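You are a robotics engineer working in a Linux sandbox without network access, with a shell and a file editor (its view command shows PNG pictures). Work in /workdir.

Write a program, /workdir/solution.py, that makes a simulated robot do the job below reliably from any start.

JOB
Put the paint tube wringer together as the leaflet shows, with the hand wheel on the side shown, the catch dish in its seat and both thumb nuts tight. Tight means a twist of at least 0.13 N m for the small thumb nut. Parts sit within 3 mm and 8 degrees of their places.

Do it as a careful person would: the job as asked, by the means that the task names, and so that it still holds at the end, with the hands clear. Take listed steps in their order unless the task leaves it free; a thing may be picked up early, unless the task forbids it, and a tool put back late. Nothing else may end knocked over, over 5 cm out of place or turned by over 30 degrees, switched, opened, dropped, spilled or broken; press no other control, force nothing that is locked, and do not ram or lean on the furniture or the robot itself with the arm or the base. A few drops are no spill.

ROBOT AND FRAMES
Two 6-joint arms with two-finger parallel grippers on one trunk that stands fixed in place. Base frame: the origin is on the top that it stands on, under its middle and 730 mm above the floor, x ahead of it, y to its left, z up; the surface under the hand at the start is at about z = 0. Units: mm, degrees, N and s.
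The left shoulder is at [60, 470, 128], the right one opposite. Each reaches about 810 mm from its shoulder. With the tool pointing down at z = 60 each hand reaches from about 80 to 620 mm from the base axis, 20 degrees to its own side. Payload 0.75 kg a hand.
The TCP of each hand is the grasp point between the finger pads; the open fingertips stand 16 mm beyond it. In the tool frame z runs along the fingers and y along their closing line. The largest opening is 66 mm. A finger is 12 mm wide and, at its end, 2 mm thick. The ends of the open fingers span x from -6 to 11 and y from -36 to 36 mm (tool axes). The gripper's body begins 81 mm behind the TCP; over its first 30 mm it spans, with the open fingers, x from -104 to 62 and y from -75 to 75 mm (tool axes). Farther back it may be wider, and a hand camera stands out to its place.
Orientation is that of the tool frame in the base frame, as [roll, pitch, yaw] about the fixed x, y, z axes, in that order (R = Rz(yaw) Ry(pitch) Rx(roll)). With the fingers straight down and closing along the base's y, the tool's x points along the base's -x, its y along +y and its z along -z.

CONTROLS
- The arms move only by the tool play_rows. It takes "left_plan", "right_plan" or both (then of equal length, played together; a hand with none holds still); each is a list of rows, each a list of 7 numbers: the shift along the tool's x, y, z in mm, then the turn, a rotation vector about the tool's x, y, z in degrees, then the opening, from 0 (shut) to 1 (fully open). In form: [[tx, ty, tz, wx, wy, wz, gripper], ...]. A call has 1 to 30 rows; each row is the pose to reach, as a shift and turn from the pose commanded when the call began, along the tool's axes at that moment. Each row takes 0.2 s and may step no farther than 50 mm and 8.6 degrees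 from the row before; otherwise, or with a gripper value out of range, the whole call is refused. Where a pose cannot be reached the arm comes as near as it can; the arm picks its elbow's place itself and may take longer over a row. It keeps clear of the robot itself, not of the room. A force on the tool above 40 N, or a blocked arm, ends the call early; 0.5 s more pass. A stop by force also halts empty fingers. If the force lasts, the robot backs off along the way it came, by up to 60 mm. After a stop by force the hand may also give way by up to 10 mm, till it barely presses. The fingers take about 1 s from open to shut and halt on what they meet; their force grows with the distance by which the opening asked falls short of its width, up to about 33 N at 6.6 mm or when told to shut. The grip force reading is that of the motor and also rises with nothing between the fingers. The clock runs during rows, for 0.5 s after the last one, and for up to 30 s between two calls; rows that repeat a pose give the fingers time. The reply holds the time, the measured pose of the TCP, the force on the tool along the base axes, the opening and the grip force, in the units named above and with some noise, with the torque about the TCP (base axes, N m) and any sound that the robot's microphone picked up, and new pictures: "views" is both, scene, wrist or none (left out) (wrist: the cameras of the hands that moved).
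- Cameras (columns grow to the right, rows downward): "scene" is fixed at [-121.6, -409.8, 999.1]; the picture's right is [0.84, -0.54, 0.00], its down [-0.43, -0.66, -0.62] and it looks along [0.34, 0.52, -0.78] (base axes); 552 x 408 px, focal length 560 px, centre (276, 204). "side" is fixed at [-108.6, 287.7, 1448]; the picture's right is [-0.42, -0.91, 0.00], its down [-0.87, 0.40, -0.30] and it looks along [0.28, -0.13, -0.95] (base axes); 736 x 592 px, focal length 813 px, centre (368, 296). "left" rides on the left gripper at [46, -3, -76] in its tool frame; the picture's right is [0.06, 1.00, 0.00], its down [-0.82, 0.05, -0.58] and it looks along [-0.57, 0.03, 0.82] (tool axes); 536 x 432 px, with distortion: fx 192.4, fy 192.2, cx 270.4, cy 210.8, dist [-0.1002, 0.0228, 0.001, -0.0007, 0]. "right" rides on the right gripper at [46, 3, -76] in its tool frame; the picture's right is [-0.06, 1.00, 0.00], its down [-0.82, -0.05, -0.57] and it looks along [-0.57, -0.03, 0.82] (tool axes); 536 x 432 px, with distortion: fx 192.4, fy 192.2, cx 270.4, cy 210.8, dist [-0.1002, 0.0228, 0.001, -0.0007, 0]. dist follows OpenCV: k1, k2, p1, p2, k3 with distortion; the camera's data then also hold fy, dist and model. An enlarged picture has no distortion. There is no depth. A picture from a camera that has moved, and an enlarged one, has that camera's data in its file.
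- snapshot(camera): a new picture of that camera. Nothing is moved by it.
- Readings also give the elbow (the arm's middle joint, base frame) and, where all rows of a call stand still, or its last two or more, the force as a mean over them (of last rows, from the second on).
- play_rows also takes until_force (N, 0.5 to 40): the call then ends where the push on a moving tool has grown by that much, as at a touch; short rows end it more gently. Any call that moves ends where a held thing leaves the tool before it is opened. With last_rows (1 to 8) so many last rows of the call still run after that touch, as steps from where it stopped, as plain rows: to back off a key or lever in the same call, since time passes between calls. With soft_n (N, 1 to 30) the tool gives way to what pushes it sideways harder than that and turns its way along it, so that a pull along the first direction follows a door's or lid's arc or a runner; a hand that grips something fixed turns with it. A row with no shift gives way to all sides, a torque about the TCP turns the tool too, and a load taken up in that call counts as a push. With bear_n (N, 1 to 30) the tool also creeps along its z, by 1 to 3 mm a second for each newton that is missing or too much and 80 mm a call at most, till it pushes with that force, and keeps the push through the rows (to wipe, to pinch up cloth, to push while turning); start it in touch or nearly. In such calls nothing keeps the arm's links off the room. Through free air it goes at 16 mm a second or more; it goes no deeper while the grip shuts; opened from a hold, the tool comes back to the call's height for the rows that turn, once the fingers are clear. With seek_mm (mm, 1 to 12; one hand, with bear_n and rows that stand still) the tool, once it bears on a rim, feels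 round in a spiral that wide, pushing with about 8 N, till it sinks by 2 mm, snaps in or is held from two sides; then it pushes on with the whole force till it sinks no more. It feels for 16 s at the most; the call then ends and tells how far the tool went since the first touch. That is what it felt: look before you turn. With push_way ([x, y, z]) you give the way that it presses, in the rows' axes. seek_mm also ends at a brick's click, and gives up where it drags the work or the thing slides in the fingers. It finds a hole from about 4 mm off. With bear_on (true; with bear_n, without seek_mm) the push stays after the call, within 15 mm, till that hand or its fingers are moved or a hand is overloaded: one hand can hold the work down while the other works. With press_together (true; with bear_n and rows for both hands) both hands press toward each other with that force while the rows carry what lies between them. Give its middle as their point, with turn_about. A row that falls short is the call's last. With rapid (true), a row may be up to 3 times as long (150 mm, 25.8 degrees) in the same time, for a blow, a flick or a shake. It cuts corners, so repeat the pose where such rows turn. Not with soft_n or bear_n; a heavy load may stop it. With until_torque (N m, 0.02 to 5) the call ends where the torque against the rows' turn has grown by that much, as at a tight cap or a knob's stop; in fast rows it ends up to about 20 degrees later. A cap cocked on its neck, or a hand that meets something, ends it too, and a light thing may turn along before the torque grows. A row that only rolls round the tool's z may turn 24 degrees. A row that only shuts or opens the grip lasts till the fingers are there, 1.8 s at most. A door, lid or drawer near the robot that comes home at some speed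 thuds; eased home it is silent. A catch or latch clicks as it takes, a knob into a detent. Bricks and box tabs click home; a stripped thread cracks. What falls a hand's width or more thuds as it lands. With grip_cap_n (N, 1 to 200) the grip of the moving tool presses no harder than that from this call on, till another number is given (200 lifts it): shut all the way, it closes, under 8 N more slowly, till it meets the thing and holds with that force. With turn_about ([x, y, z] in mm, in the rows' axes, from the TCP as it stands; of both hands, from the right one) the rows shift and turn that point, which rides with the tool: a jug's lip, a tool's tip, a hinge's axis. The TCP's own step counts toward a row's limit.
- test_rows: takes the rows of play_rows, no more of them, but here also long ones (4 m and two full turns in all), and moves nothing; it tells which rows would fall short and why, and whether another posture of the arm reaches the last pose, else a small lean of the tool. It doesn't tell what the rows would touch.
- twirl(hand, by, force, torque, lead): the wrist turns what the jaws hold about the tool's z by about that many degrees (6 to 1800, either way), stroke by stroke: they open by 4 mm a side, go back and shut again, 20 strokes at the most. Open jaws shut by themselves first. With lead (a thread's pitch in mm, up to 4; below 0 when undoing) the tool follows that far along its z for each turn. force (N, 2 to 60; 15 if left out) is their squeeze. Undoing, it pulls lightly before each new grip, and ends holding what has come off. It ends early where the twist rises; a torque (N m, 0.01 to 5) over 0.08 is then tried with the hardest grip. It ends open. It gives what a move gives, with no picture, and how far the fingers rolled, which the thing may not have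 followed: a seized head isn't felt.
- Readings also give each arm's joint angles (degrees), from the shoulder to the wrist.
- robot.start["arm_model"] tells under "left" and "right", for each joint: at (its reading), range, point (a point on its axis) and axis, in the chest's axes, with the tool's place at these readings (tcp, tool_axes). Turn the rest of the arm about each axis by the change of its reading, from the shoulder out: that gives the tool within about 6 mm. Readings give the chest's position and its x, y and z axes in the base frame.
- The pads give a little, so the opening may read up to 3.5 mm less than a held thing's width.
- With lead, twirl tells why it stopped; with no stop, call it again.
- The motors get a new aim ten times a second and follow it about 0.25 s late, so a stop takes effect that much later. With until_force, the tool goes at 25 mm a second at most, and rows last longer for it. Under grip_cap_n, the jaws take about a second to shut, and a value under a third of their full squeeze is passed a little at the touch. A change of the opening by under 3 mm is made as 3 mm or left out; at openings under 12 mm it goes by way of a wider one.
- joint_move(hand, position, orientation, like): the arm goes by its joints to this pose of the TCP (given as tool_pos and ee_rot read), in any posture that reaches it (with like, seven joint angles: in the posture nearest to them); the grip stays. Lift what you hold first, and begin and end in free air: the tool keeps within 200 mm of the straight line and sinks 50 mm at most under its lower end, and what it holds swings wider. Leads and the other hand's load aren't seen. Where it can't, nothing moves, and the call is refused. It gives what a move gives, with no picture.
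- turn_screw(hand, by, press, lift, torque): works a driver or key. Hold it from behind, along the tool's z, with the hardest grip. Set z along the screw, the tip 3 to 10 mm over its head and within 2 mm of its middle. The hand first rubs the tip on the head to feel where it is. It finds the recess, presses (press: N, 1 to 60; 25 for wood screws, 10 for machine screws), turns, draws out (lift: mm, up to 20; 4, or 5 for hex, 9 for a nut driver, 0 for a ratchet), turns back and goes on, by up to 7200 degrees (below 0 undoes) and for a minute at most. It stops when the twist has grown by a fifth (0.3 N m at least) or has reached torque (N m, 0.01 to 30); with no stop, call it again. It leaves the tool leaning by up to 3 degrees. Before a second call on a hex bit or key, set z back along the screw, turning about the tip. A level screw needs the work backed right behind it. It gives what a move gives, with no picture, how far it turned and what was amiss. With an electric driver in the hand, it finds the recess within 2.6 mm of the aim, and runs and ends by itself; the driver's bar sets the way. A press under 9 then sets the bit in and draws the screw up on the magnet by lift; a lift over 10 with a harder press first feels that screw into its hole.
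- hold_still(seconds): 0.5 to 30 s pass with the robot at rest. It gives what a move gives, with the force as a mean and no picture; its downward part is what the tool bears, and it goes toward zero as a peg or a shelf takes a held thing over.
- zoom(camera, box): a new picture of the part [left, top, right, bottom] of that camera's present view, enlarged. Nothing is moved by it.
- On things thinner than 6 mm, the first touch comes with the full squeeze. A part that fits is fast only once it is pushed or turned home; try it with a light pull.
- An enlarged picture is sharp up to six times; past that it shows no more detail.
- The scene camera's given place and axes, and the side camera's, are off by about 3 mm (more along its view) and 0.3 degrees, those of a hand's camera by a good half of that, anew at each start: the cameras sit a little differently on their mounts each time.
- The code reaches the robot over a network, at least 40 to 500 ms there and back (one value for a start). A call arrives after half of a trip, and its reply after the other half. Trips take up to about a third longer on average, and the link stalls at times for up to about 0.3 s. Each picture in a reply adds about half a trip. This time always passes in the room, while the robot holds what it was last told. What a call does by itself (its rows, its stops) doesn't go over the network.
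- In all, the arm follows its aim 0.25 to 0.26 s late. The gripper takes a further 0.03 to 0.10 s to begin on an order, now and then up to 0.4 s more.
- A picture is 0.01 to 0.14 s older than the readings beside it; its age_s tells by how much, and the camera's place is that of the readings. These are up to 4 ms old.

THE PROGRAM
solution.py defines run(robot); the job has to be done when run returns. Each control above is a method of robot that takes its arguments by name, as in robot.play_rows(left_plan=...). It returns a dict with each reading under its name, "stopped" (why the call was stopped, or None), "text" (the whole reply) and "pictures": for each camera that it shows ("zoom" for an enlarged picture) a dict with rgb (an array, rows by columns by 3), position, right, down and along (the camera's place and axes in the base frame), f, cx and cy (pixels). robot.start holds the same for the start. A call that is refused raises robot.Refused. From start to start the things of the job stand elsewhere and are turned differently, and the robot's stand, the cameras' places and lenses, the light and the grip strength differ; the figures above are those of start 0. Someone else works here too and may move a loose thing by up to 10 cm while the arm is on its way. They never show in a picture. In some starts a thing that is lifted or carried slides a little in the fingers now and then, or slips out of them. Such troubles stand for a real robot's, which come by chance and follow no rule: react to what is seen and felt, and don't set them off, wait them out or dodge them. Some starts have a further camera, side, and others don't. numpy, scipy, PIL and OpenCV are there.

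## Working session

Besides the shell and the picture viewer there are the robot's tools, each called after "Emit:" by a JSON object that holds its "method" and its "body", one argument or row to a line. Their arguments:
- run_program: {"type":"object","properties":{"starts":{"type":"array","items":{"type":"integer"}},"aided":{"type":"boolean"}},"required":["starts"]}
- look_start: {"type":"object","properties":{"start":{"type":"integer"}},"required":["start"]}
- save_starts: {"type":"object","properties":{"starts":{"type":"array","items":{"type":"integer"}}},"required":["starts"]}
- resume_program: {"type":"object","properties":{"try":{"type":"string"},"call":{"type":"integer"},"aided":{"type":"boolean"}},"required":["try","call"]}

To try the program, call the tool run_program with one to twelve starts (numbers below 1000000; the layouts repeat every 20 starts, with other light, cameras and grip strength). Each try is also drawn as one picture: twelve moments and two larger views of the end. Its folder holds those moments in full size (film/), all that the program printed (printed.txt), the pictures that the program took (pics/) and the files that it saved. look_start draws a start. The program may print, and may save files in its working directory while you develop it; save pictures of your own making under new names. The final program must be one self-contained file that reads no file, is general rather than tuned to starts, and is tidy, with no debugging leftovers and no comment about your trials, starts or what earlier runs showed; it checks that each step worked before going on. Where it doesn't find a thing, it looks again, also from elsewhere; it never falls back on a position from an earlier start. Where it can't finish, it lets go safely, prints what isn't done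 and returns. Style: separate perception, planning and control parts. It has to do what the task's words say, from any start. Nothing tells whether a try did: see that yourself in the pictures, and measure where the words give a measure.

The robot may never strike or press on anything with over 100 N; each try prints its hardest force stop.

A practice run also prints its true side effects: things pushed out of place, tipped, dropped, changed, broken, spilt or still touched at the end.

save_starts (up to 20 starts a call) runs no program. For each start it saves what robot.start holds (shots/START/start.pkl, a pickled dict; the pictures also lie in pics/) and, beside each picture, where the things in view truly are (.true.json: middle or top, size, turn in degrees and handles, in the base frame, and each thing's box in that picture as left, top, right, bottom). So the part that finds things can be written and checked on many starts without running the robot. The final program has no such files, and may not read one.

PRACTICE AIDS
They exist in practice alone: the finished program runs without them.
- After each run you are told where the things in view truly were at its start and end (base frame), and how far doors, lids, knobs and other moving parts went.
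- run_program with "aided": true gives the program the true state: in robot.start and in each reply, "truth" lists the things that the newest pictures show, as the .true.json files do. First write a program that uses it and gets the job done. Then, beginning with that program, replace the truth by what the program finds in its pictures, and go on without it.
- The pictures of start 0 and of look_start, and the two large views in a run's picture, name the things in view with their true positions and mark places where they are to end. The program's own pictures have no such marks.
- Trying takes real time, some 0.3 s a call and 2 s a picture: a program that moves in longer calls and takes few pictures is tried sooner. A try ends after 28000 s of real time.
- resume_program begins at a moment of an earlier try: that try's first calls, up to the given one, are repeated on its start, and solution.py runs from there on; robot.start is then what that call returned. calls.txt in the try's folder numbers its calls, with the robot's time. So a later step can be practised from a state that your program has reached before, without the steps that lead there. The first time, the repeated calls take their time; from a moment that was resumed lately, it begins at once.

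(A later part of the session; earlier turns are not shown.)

View /workdir/v/a.png

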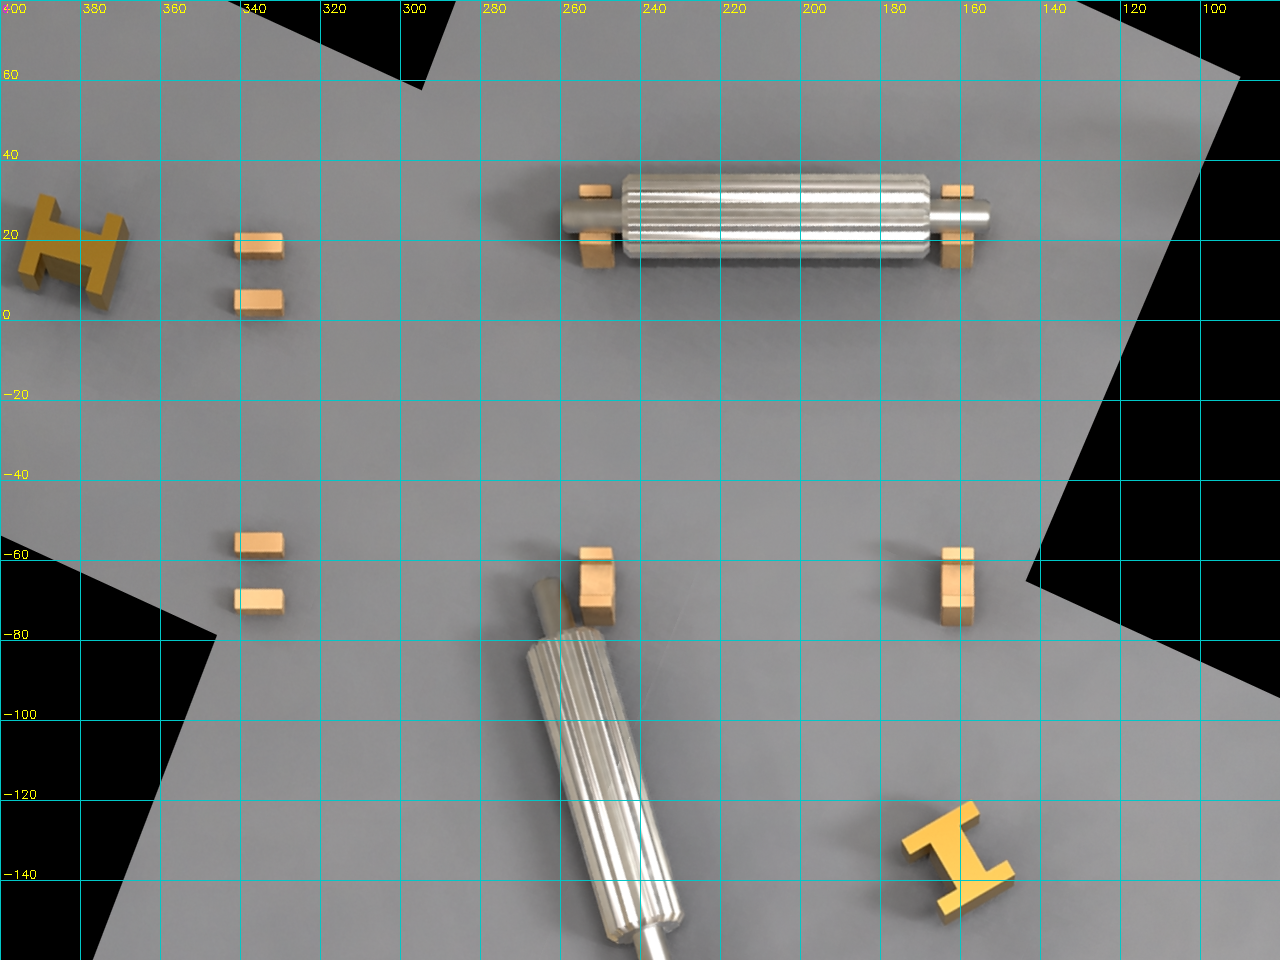

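View /workdir/v/b.png

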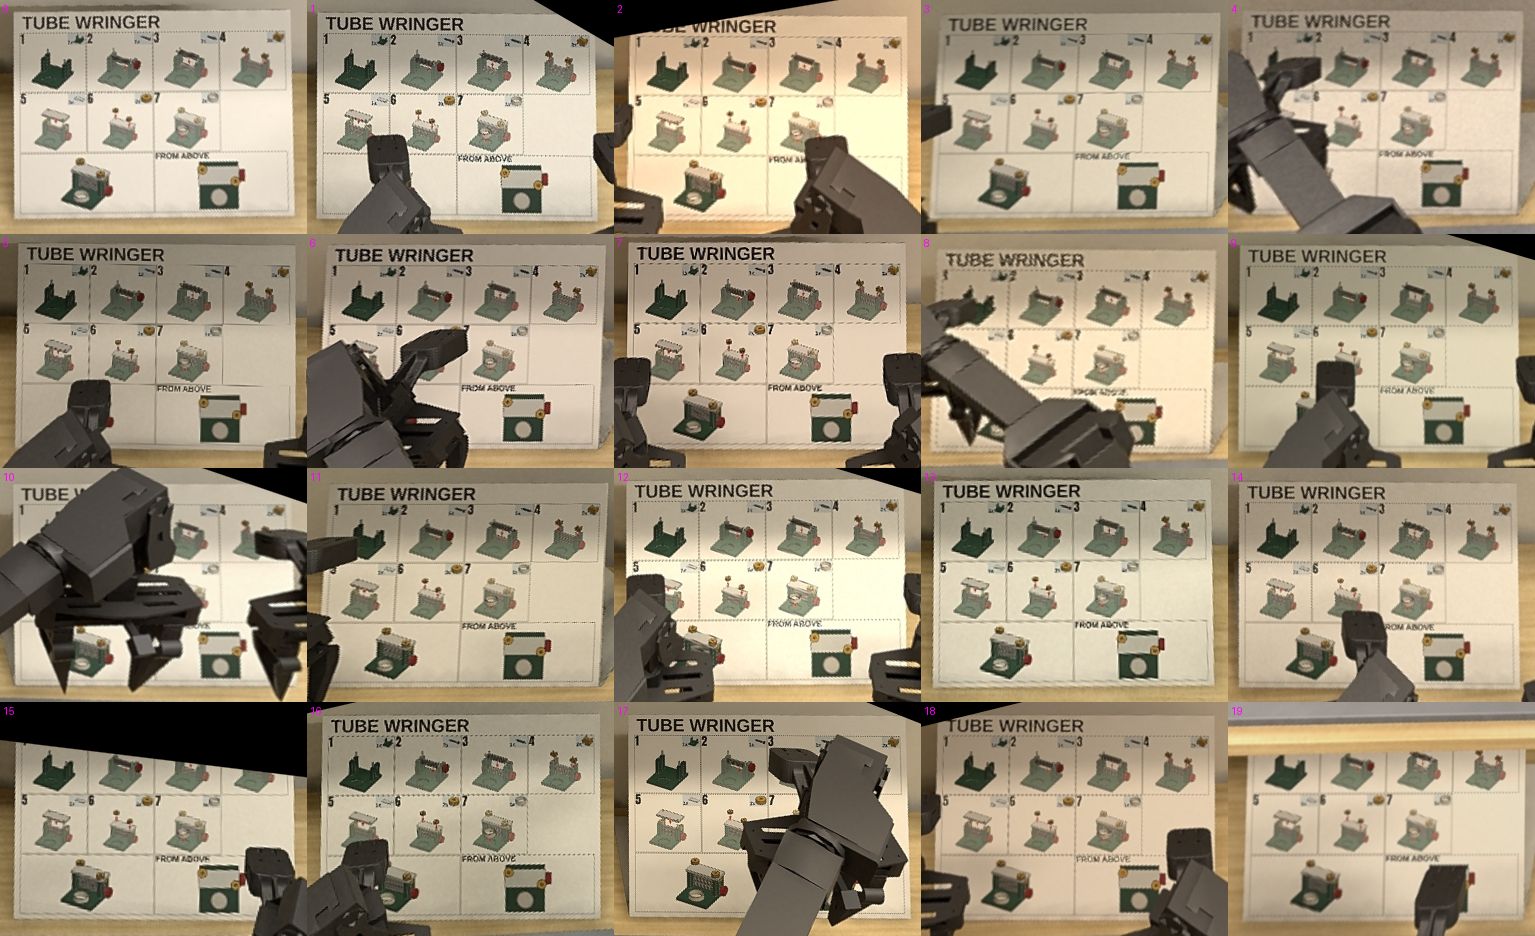

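```bash
cd /workdir && ls -la . src exp runs && cat src/00_head.py src/10_geom.py
```

```text
.:
total 288
drwxr-xr-x  9 agent agent   4096 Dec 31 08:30 .
drwxr-xr-x 22 root  root    4096 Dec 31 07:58 ..
-rw-r--r--  1 agent agent 185137 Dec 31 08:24 cal.pkl
-rw-r--r--  1 agent agent   2137 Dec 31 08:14 dev.py
drwxr-xr-x  2 agent agent   4096 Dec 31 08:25 exp
-rw-r--r--  1 agent agent    236 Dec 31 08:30 fing.pkl
-rw-r--r--  1 agent agent    803 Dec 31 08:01 mont.py
drwxr-xr-x  2 agent agent   4096 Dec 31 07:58 pics
-rw-r--r--  1 agent agent   1167 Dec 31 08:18 plot.py
drwxr-xr-x 10 agent agent   4096 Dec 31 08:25 runs
drwxr-xr-x 22 agent agent   4096 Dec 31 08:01 shots
-rw-r--r--  1 agent agent  19866 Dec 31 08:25 solution.py
drwxr-xr-x  2 agent agent   4096 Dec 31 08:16 src
drwxr-xr-x  3 agent agent   4096 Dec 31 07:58 start0
-rw-r--r--  1 agent agent   2074 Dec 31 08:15 t1.py
-rw-r--r--  1 agent agent   1033 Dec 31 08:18 t2.py
-rw-r--r--  1 agent agent   2469 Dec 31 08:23 t3.py
-rw-r--r--  1 agent agent   2136 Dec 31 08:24 t4.py
-rw-r--r--  1 agent agent    768 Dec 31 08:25 t5.py
-rw-r--r--  1 agent agent   3359 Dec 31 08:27 t6.py
-rw-r--r--  1 agent agent   2370 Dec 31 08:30 t7.py
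drwxr-xr-x  2 agent agent   4096 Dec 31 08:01 v

exp:
total 36
drwxr-xr-x 2 agent agent 4096 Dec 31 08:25 .
drwxr-xr-x 9 agent agent 4096 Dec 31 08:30 ..
-rw-r--r-- 1 agent agent 1311 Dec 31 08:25 arm.py
-rw-r--r-- 1 agent agent 1496 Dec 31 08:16 base.py
-rw-r--r-- 1 agent agent 1458 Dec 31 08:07 e1.py
-rw-r--r-- 1 agent agent 2070 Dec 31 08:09 e2.py
-rw-r--r-- 1 agent agent 1478 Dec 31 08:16 e3.py
-rw-r--r-- 1 agent agent 2200 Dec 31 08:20 e4.py
-rw-r--r-- 1 agent agent 1289 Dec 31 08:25 e5.py

runs:
total 40
drwxr-xr-x 10 agent agent 4096 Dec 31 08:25 .
drwxr-xr-x  9 agent agent 4096 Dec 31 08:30 ..
drwxr-xr-x  4 agent agent 4096 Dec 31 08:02 003_start0
drwxr-xr-x  4 agent agent 4096 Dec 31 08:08 004_start1
drwxr-xr-x  4 agent agent 4096 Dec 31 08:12 005_start0
drwxr-xr-x  4 agent agent 4096 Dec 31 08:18 006_start0
drwxr-xr-x  4 agent agent 4096 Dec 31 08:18 006_start2
drwxr-xr-x  4 agent agent 4096 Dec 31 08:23 007_start3
drwxr-xr-x  4 agent agent 4096 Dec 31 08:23 007_start9
drwxr-xr-x  4 agent agent 4096 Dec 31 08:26 008_start6

src:
total 40
drwxr-xr-x 2 agent agent  4096 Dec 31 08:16 .
drwxr-xr-x 9 agent agent  4096 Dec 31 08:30 ..
-rw-r--r-- 1 agent agent   431 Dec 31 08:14 00_head.py
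-rw-r--r-- 1 agent agent  2228 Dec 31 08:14 10_geom.py
-rw-r--r-- 1 agent agent  6606 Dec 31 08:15 20_shape.py
-rw-r--r-- 1 agent agent 10583 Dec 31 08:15 30_view.py
-rw-r--r-- 1 agent agent  2528 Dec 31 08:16 50_kin.py
"""Assembles the paint tube wringer with two light arms, guided by their cameras.

The file has five parts: geometry, models of the things, perception, control and planning.
Lengths are in mm. Poses are 4 x 4 matrices in the base frame unless their name says otherwise.
"""
import itertools

import cv2
import numpy as np
from scipy import ndimage
from scipy.spatial import ConvexHull
from scipy.spatial.transform import Rotation


# ======================================================================================
# Geometry
# ======================================================================================

X, Y, Z = np.eye(3)


def unit(v):
    v = np.asarray(v, float)
    return v / np.maximum(np.linalg.norm(v, axis=-1, keepdims=True), 1e-12)


def length(v):
    return float(np.linalg.norm(v))


def wrap(degrees, period=360.0):
    return (degrees + period / 2) % period - period / 2


def heading(v):
    return float(np.degrees(np.arctan2(v[1], v[0])))


def flat(v):
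    return np.array([v[0], v[1], 0.0])


def angle_between(a, b):
    return float(np.degrees(np.arccos(np.clip(unit(a) @ unit(b), -1, 1))))


def exp_rot(w):
    return cv2.Rodrigues(np.array(w, float))[0]


def log_rot(rot):
    return Rotation.from_matrix(rot).as_rotvec()


def turn(axis, degrees):
    return exp_rot(unit(axis) * np.radians(degrees))


def swing(a, b):
    """The smallest rotation that takes direction a to direction b."""
    return turn(np.cross(a, b), angle_between(a, b))


def pose(rot=None, at=(0, 0, 0)):
    out = np.eye(4)
    if rot is not None:
        out[:3, :3] = rot
    out[:3, 3] = at
    return out


def inverse(p):
    return pose(p[:3, :3].T, -p[:3, :3].T @ p[:3, 3])


def carry(p, points):
    return np.asarray(points, float) @ p[:3, :3].T + p[:3, 3]


def shifted(p, by):
    return pose(p[:3, :3], p[:3, 3] + by)


def turned(p, rot, about=None):
    """Pose p after a rotation about a point, by default its own origin."""
    about = p[:3, 3] if about is None else about
    return pose(rot @ p[:3, :3], about + rot @ (p[:3, 3] - about))


def nudged(p, twist):
    return pose(exp_rot(twist[3:]) @ p[:3, :3], p[:3, 3] + twist[:3])


def twist_between(a, b):
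    """Shift and rotation vector (radians) that take pose a to pose b."""
    return np.r_[b[:3, 3] - a[:3, 3], log_rot(b[:3, :3] @ a[:3, :3].T)]


def gap(a, b):
    """Distance and angle (degrees) between two poses."""
    twist = twist_between(a, b)
    return length(twist[:3]), float(np.degrees(length(twist[3:])))


def spread(mm, degrees):
    """Standard deviations of a twist."""
    return np.r_[np.ones(3) * mm, np.ones(3) * np.radians(degrees)]
```

```bash
cd /workdir && cat src/20_shape.py src/30_view.py
```

```text
# ======================================================================================
# Models of the things
# ======================================================================================

class Shape:
    """A rigid body made of convex solids, with sample points on the edges that a camera sees."""

    def __init__(self, spacing=2.0):
        self.spacing = spacing
        self.corners = []                 # per solid: its corner points
        self.planes = []                  # per solid: outward planes, n . x + d <= 0 inside
        self.paints = []                  # per solid: the name of its colour
        self.rods = []                    # round solids, whose outline depends on the view
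        self.samples = np.zeros((0, 9))   # point, tangent and outward direction

    def solid(self, corners, paint=None):
        corners = np.asarray(corners, float)
        self.corners.append(corners)
        self.planes.append(np.unique(ConvexHull(corners).equations.round(6), axis=0))
        self.paints.append(paint)

    def _fractions(self, size):
        count = max(1, int(round(size / self.spacing + 0.13)))
        return ((np.arange(count) + 0.5) / count)[:, None]

    def _add(self, points, tangents, outward):
        rows = np.hstack(np.broadcast_arrays(points, unit(tangents), unit(outward)))
        self.samples = np.vstack([self.samples, rows])

    def line(self, a, b, outward):
        a, b = np.asarray(a, float), np.asarray(b, float)
        self._add(a + self._fractions(length(b - a)) * (b - a), b - a, outward)

    def prism(self, outline, sweep, paint, edges=True):
        """A convex outline swept along a vector."""
        outline, sweep = np.asarray(outline, float), np.asarray(sweep, float)
        self.solid(np.vstack([outline, outline + sweep]), paint)
        following = np.roll(outline, -1, axis=0)
        sides = unit(np.cross(following - outline, sweep))
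        sides *= np.sign(np.sum(sides * (outline - outline.mean(0)), axis=1))[:, None]
        for i in range(len(outline) if edges else 0):
            self.line(outline[i], following[i], sides[i] - unit(sweep))
            self.line(outline[i] + sweep, following[i] + sweep, sides[i] + unit(sweep))
            self.line(outline[i], outline[i] + sweep, sides[i] + sides[i - 1])

    def box(self, xs, ys, zs, paint=None, edges=True):
        outline = [(xs[i], ys[j], zs[0]) for i, j in ((0, 0), (1, 0), (1, 1), (0, 1))]
        self.prism(outline, (zs[1] - zs[0]) * Z, paint, edges)

    @staticmethod
    def _spokes(axis, fractions):
        first = unit(np.cross(axis, Y if abs(axis[1]) < 0.9 else X))
        return np.cos(2 * np.pi * fractions) * first + np.sin(2 * np.pi * fractions) * np.cross(axis, first)

    def circle(self, centre, facing, radius, hollow=False):
        spokes = self._spokes(facing, self._fractions(max(2 * np.pi * radius, 16 * self.spacing)))
        self._add(centre + radius * spokes, np.cross(facing, spokes), facing + (-spokes if hollow else spokes))

    def rod(self, a, b, radius, paint, bevels=(0.0, 0.0)):
        """A cylinder from a to b. A bevel of None leaves the edge of that end out."""
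        a, b = np.asarray(a, float), np.asarray(b, float)
        axis = unit(b - a)
        spokes = self._spokes(axis, np.arange(16)[:, None] / 16)
        rings, ends = [], []
        for end, facing, bevel in ((a, -axis, bevels[0]), (b, axis, bevels[1])):
            ends.append(end - (bevel or 0) * facing)
            rings.append(ends[-1] + radius * spokes)
            if bevel:
                rings.append(end + (radius - bevel) * spokes)
            if bevel is not None:
                self.circle(end, facing, radius - bevel)
        self.solid(np.vstack(rings), paint)
        self.rods.append((ends[0] + self._fractions(length(b - a)) * (ends[1] - ends[0]), axis, radius))

    def weld(self):
        """Drops the edge samples that lie where two solids join."""
        points, tangents, outward = np.hsplit(self.samples, 3)
        across = np.cross(tangents, outward)
        buried = [self.contains(points + 0.05 * outward + side * 0.2 * across) for side in (-1, 1)]
        seam = (buried[0] | buried[1]) & ~self.contains(points + 0.1 * outward)
        self.samples = self.samples[~seam & ~(buried[0] & buried[1])]

    def finish(self):
        self.hull = np.vstack(self.corners)
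        self.hull = self.hull[ConvexHull(self.hull).vertices]
        self.middle = (self.hull.min(0) + self.hull.max(0)) / 2
        self.radius = float(np.linalg.norm(self.hull - self.middle, axis=1).max())
        self.balls = [(c.mean(0), np.linalg.norm(c - c.mean(0), axis=1).max()) for c in self.corners]
        return self

    def clearance(self, points):
        """For each point, about its distance from the body; negative inside."""
        return np.min([(points @ p[:, :3].T + p[:, 3]).max(1) for p in self.planes], axis=0)

    def contains(self, points):
        return self.clearance(points) < 0

    def hides(self, points, eye):
        """Which points lie behind the body as seen from the eye, all in the body's frame."""
        hidden = np.zeros(len(points), bool)
        rays = points - eye
        ways = unit(rays)
        for planes, (centre, radius) in zip(self.planes, self.balls):
            near = (centre - eye) @ (centre - eye) - (ways @ (centre - eye)) ** 2 < radius ** 2
            near = np.flatnonzero(near & ~hidden)
            if len(near):
                height = planes[:, :3] @ eye + planes[:, 3]
                slope = rays[near] @ planes[:, :3].T
                slope[np.abs(slope) < 1e-9] = 1e-9
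                meet = -height / slope
                enter = np.where(slope < 0, meet, 0).max(1)
                leave = np.where(slope > 0, meet, 1).min(1)
                hidden[near] = np.maximum(enter, 0) < np.minimum(leave, 1)
        return hidden

    def edges(self, eye):
        """All edge samples for an eye in the body's frame, hidden ones included."""
        rows = [self.samples]
        for middles, axis, radius in self.rods:
            offset = eye - middles[0] - ((eye - middles[0]) @ axis) * axis
            lean = min(radius / max(length(offset), 1e-6), 1.0)
            for side in (-1, 1):
                normal = lean * unit(offset) + side * np.sqrt(1 - lean ** 2) * np.cross(axis, unit(offset))
                rows.append(np.hstack(np.broadcast_arrays(middles + radius * normal, axis, normal)))
        return np.vstack(rows)

    def seen_edges(self, eye):
        rows = self.edges(eye)
        return rows[~self.hides(rows[:, :3] + 0.12 * rows[:, 6:], eye)]


# ======================================================================================
# Perception: pictures, and fitting a model's edges to them
# ======================================================================================

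class View:
    """A picture without distortion, the pose of its camera and what stands in its way."""

    def __init__(self, picture):
        self.rgb = np.ascontiguousarray(picture["rgb"], dtype=np.uint8)
        self.f = float(picture["f"])
        self.centre = np.array([picture["cx"], picture["cy"]], float) - 0.5
        axes = np.column_stack([picture["right"], picture["down"], picture["along"]])
        self.pose = pose(Rotation.from_matrix(axes).as_matrix(), picture["position"])
        self.size = np.array(self.rgb.shape[1::-1])
        self.screens = []      # (shape, pose) of bodies that may hide others
        self.mask = None       # pixels that show the robot itself
        self.tone = cv2.GaussianBlur(np.sqrt(self.rgb.astype(np.float32) + 8) * 16, (0, 0), 0.8)
        self.memo = {}

    @property
    def eye(self):
        return self.pose[:3, 3]

    def local(self, points):
        return (np.asarray(points, float) - self.eye) @ self.pose[:3, :3]

    def project(self, points):
        local = self.local(points)
        return self.centre + self.f * local[..., :2] / np.maximum(local[..., 2:], 1.0)

    def scale(self, point):
        """Pixels per mm at a point."""
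        return self.f / max(self.local(point)[2], 1.0)

    def ray(self, pixels):
        xy = (np.asarray(pixels, float) - self.centre) / self.f
        return np.concatenate([xy, np.ones_like(xy[..., :1])], axis=-1) @ self.pose[:3, :3].T

    def on_level(self, pixels, z):
        """Where the rays of these pixels meet the height z."""
        rays = self.ray(pixels)
        return self.eye + rays * (z - self.eye[2]) / np.minimum(rays[..., 2:], -1e-3)

    def shows(self, points, margin=3):
        """Which points fall on the picture and are not hidden."""
        pixels = self.project(points)
        good = np.all((pixels > margin) & (pixels < self.size - 1 - margin), axis=-1) & (self.local(points)[:, 2] > 15)
        if self.mask is not None:
            column, row = np.round(pixels[good]).astype(int).T
            good[good] = ~self.mask[row, column]
        for shape, where in self.screens:
            back = inverse(where)
            good[good] = ~shape.hides(carry(back, points[good]), carry(back, self.eye))
        return good

    def normals(self, points, tangents):
        """Picture directions across the edges, and how much of each edge's length is seen."""
        local, along = self.local(points), tangents @ self.pose[:3, :3]
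        run = along[..., :2] - local[..., :2] / local[..., 2:] * along[..., 2:]
        return unit(run[..., ::-1] * [1, -1]), np.linalg.norm(run, axis=-1)

    def model_edges(self, shape, where):
        """Points and tangents of a shape's edges as far as this view shows them."""
        rows = shape.seen_edges(carry(inverse(where), self.eye))
        points, tangents = carry(where, rows[:, :3]), rows[:, 3:6] @ where[:3, :3].T
        good = self.shows(points + 0.3 * rows[:, 6:] @ where[:3, :3].T)
        good[good] = self.normals(points[good], tangents[good])[1] > 0.3
        return points[good], tangents[good]

    def edges_across(self, pixels, normals, reach, count=5):
        """Offsets and weights of the clearest picture edges along each normal."""
        steps = np.arange(-reach - 2, reach + 3)
        along = normals[:, ::-1] * [1, -1]
        grid = (pixels[:, None, None] + steps[None, None, :, None] * normals[:, None, None]
                + np.array([-2.5, 0, 2.5])[None, :, None, None] * along[:, None, None])
        grid = grid.reshape(len(pixels), -1, 2).astype(np.float32)
        strips = cv2.remap(self.tone, grid, None, cv2.INTER_LINEAR, borderMode=cv2.BORDER_REPLICATE)
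        strips = strips.reshape(len(pixels), 3, -1, 3)
        profile = strips.mean(1)
        slope = np.linalg.norm(profile[:, 2:] - profile[:, :-2], axis=2) / 2
        askew = np.linalg.norm(strips[:, 2, 2:-2] - strips[:, 0, 2:-2], axis=2) / 5
        before, here, after = slope[:, :-2], slope[:, 1:-1], slope[:, 2:]
        peaks = np.where((here >= before) & (here > after) & (here > 1.6 * askew), here, 0)
        best = np.argsort(-peaks, axis=1)[:, :count]
        before, here, after, peaks = (np.take_along_axis(a, best, 1) for a in (before, here, after, peaks))
        fine = np.clip(0.5 * (before - after) / np.minimum(before - 2 * here + after, -1e-6), -0.5, 0.5)
        clear = np.maximum(peaks - 1.5, 0)
        return best - reach + fine, clear / (clear + 3.0)


class Fit:
    """A fitted pose, the share of its edges that the pictures confirm, and how well they fix it."""

    def __init__(self, where, support=0.0, count=0, information=None):
        self.pose = where
        self.support = support
        self.count = count
        self.information = np.eye(6) * 1e-6 if information is None else information

    def doubt(self, point):
        """Standard deviation of the place of a point that rides with the body."""
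        lever = np.hstack([np.eye(3), np.cross(np.eye(3), point - self.pose[:3, 3]).T])
        return float(np.sqrt(np.trace(lever @ np.linalg.inv(self.information) @ lever.T)))


class EdgeMatch:
    """The edge samples of a shape in one view, each with the picture edges that may belong to it."""

    def __init__(self, view, shape, where, reach):
        points, tangents = view.model_edges(shape, where)
        self.view, self.reach, self.count = view, reach, len(points)
        self.points = carry(inverse(where), points)
        self.pixels = view.project(points)
        self.normals = view.normals(points, tangents)[0]
        if self.count:
            self.offsets, self.weights = view.edges_across(self.pixels, self.normals, reach)

    def misses(self, where):
        moved = np.sum((self.view.project(carry(where, self.points)) - self.pixels) * self.normals, axis=1)
        return self.offsets - moved[:, None]

    def equations(self, where, blur):
        """Rows, right sides and weights for a twist that brings the samples onto the edges."""
        misses = self.misses(where)
        likely = self.weights * np.exp(-0.5 * (misses / blur) ** 2)
        total = likely.sum(1)
        points = carry(where, self.points)
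        local = self.view.local(points)
        pull = np.column_stack([self.normals, -np.sum(self.normals * local[:, :2], axis=1) / local[:, 2]])
        pull = (pull * self.view.f / local[:, 2:]) @ self.view.pose[:3, :3].T
        rows = np.hstack([pull, np.cross(points - where[:3, 3], pull)])
        return rows, (likely * misses).sum(1) / (total + 1e-9), total / (total + 0.15)

    def confirmed(self, where):
        slack = max(1.2, 0.22 * self.view.scale(where[:3, 3]))
        return (np.minimum(2.5 * self.weights, 1) * np.exp(-0.5 * (self.misses(where) / slack) ** 2)).max(1)


def fit_shape(shape, start, views, sigma, reach_mm=3.0, prior=None):
    """Moves a shape from a start pose till its edges lie on those of the pictures."""
    prior = start if prior is None else prior
    stiffness = np.diag(1 / sigma ** 2) if np.ndim(sigma) == 1 else np.linalg.inv(sigma)
    where, matches, information = start, [], stiffness
    for share in (1.0, 0.5, 0.25, 0.0):
        reaches = [int(np.clip(share * reach_mm * v.scale(carry(where, shape.middle)), 4, 45)) for v in views]
        matches = [EdgeMatch(view, shape, where, reach) for view, reach in zip(views, reaches)]
        matches = [m for m in matches if m.count >= 6]
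        if not matches:
            return Fit(start)
        for narrowing in (0.5, 0.4, 0.3, 0.25, 0.25):
            information, push = stiffness.copy(), stiffness @ twist_between(where, prior)
            for match in matches:
                blur = narrowing * match.reach
                rows, misses, weights = match.equations(where, blur)
                weights = weights / (1.5 + 0.5 * blur) ** 2
                information += rows.T @ (rows * weights[:, None])
                push += rows.T @ (weights * misses)
            where = nudged(where, np.linalg.solve(information, push))
    confirmed = np.concatenate([m.confirmed(where) for m in matches])
    return Fit(where, float(confirmed.mean()), len(confirmed), information)


def edge_field(view, shrink):
    """For eight edge directions, how near each pixel of the shrunk picture is to such an edge."""
    if ("edges", shrink) not in view.memo:
        small = cv2.resize(view.tone, None, fx=1 / shrink, fy=1 / shrink, interpolation=cv2.INTER_AREA)
        gx, gy = (cv2.Sobel(small, cv2.CV_32F, dx, 1 - dx, scale=1 / 8) for dx in (1, 0))
        xx, yy, xy = (gx * gx).sum(2), (gy * gy).sum(2), (gx * gy).sum(2)
        clear = np.maximum(np.sqrt(xx + yy) - 2.0, 0)
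        strength, way = clear / (clear + 5.0), 0.5 * np.arctan2(2 * xy, xx - yy)
        layers = [strength * np.cos(way - k * np.pi / 8).astype(np.float32) ** 12 for k in range(8)]
        view.memo["edges", shrink] = np.stack([cv2.GaussianBlur(layer, (0, 0), 0.8) for layer in layers])
    return view.memo["edges", shrink]


def slide_edges(shape, start, view, reach_mm, grain_mm=1.0):
    """The best shift of a shape across the line of sight: its score and the shifted pose."""
    points, tangents = view.model_edges(shape, start)
    if len(points) < 8:
        return 0.0, start
    keep = np.linspace(0, len(points) - 1, min(len(points), 160)).astype(int)
    points, tangents = points[keep], tangents[keep]
    scale = view.scale(points.mean(0))
    shrink = int(np.clip(round(grain_mm * scale), 1, 8))
    field = edge_field(view, shrink)
    reach = int(np.ceil(reach_mm * scale / shrink))
    normals = view.normals(points, tangents)[0]
    layers = np.round(np.arctan2(normals[:, 1], normals[:, 0]) * 8 / np.pi).astype(int) % 8
    cells = np.round((view.project(points) + 0.5) / shrink - 0.5).astype(int)
    scores = np.zeros((2 * reach + 1, 2 * reach + 1), np.float32)
    for layer, (column, row) in zip(layers, cells):
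        top, left = max(reach - row, 0), max(reach - column, 0)
        patch = field[layer, row - reach + top:row + reach + 1, column - reach + left:column + reach + 1]
        scores[top:top + patch.shape[0], left:left + patch.shape[1]] += patch
    row, column = np.unravel_index(scores.argmax(), scores.shape)
    move = view.pose[:3, :2] @ (np.array([column, row]) - reach) * shrink / scale
    return float(scores.max()) / len(points), shifted(start, move)
```

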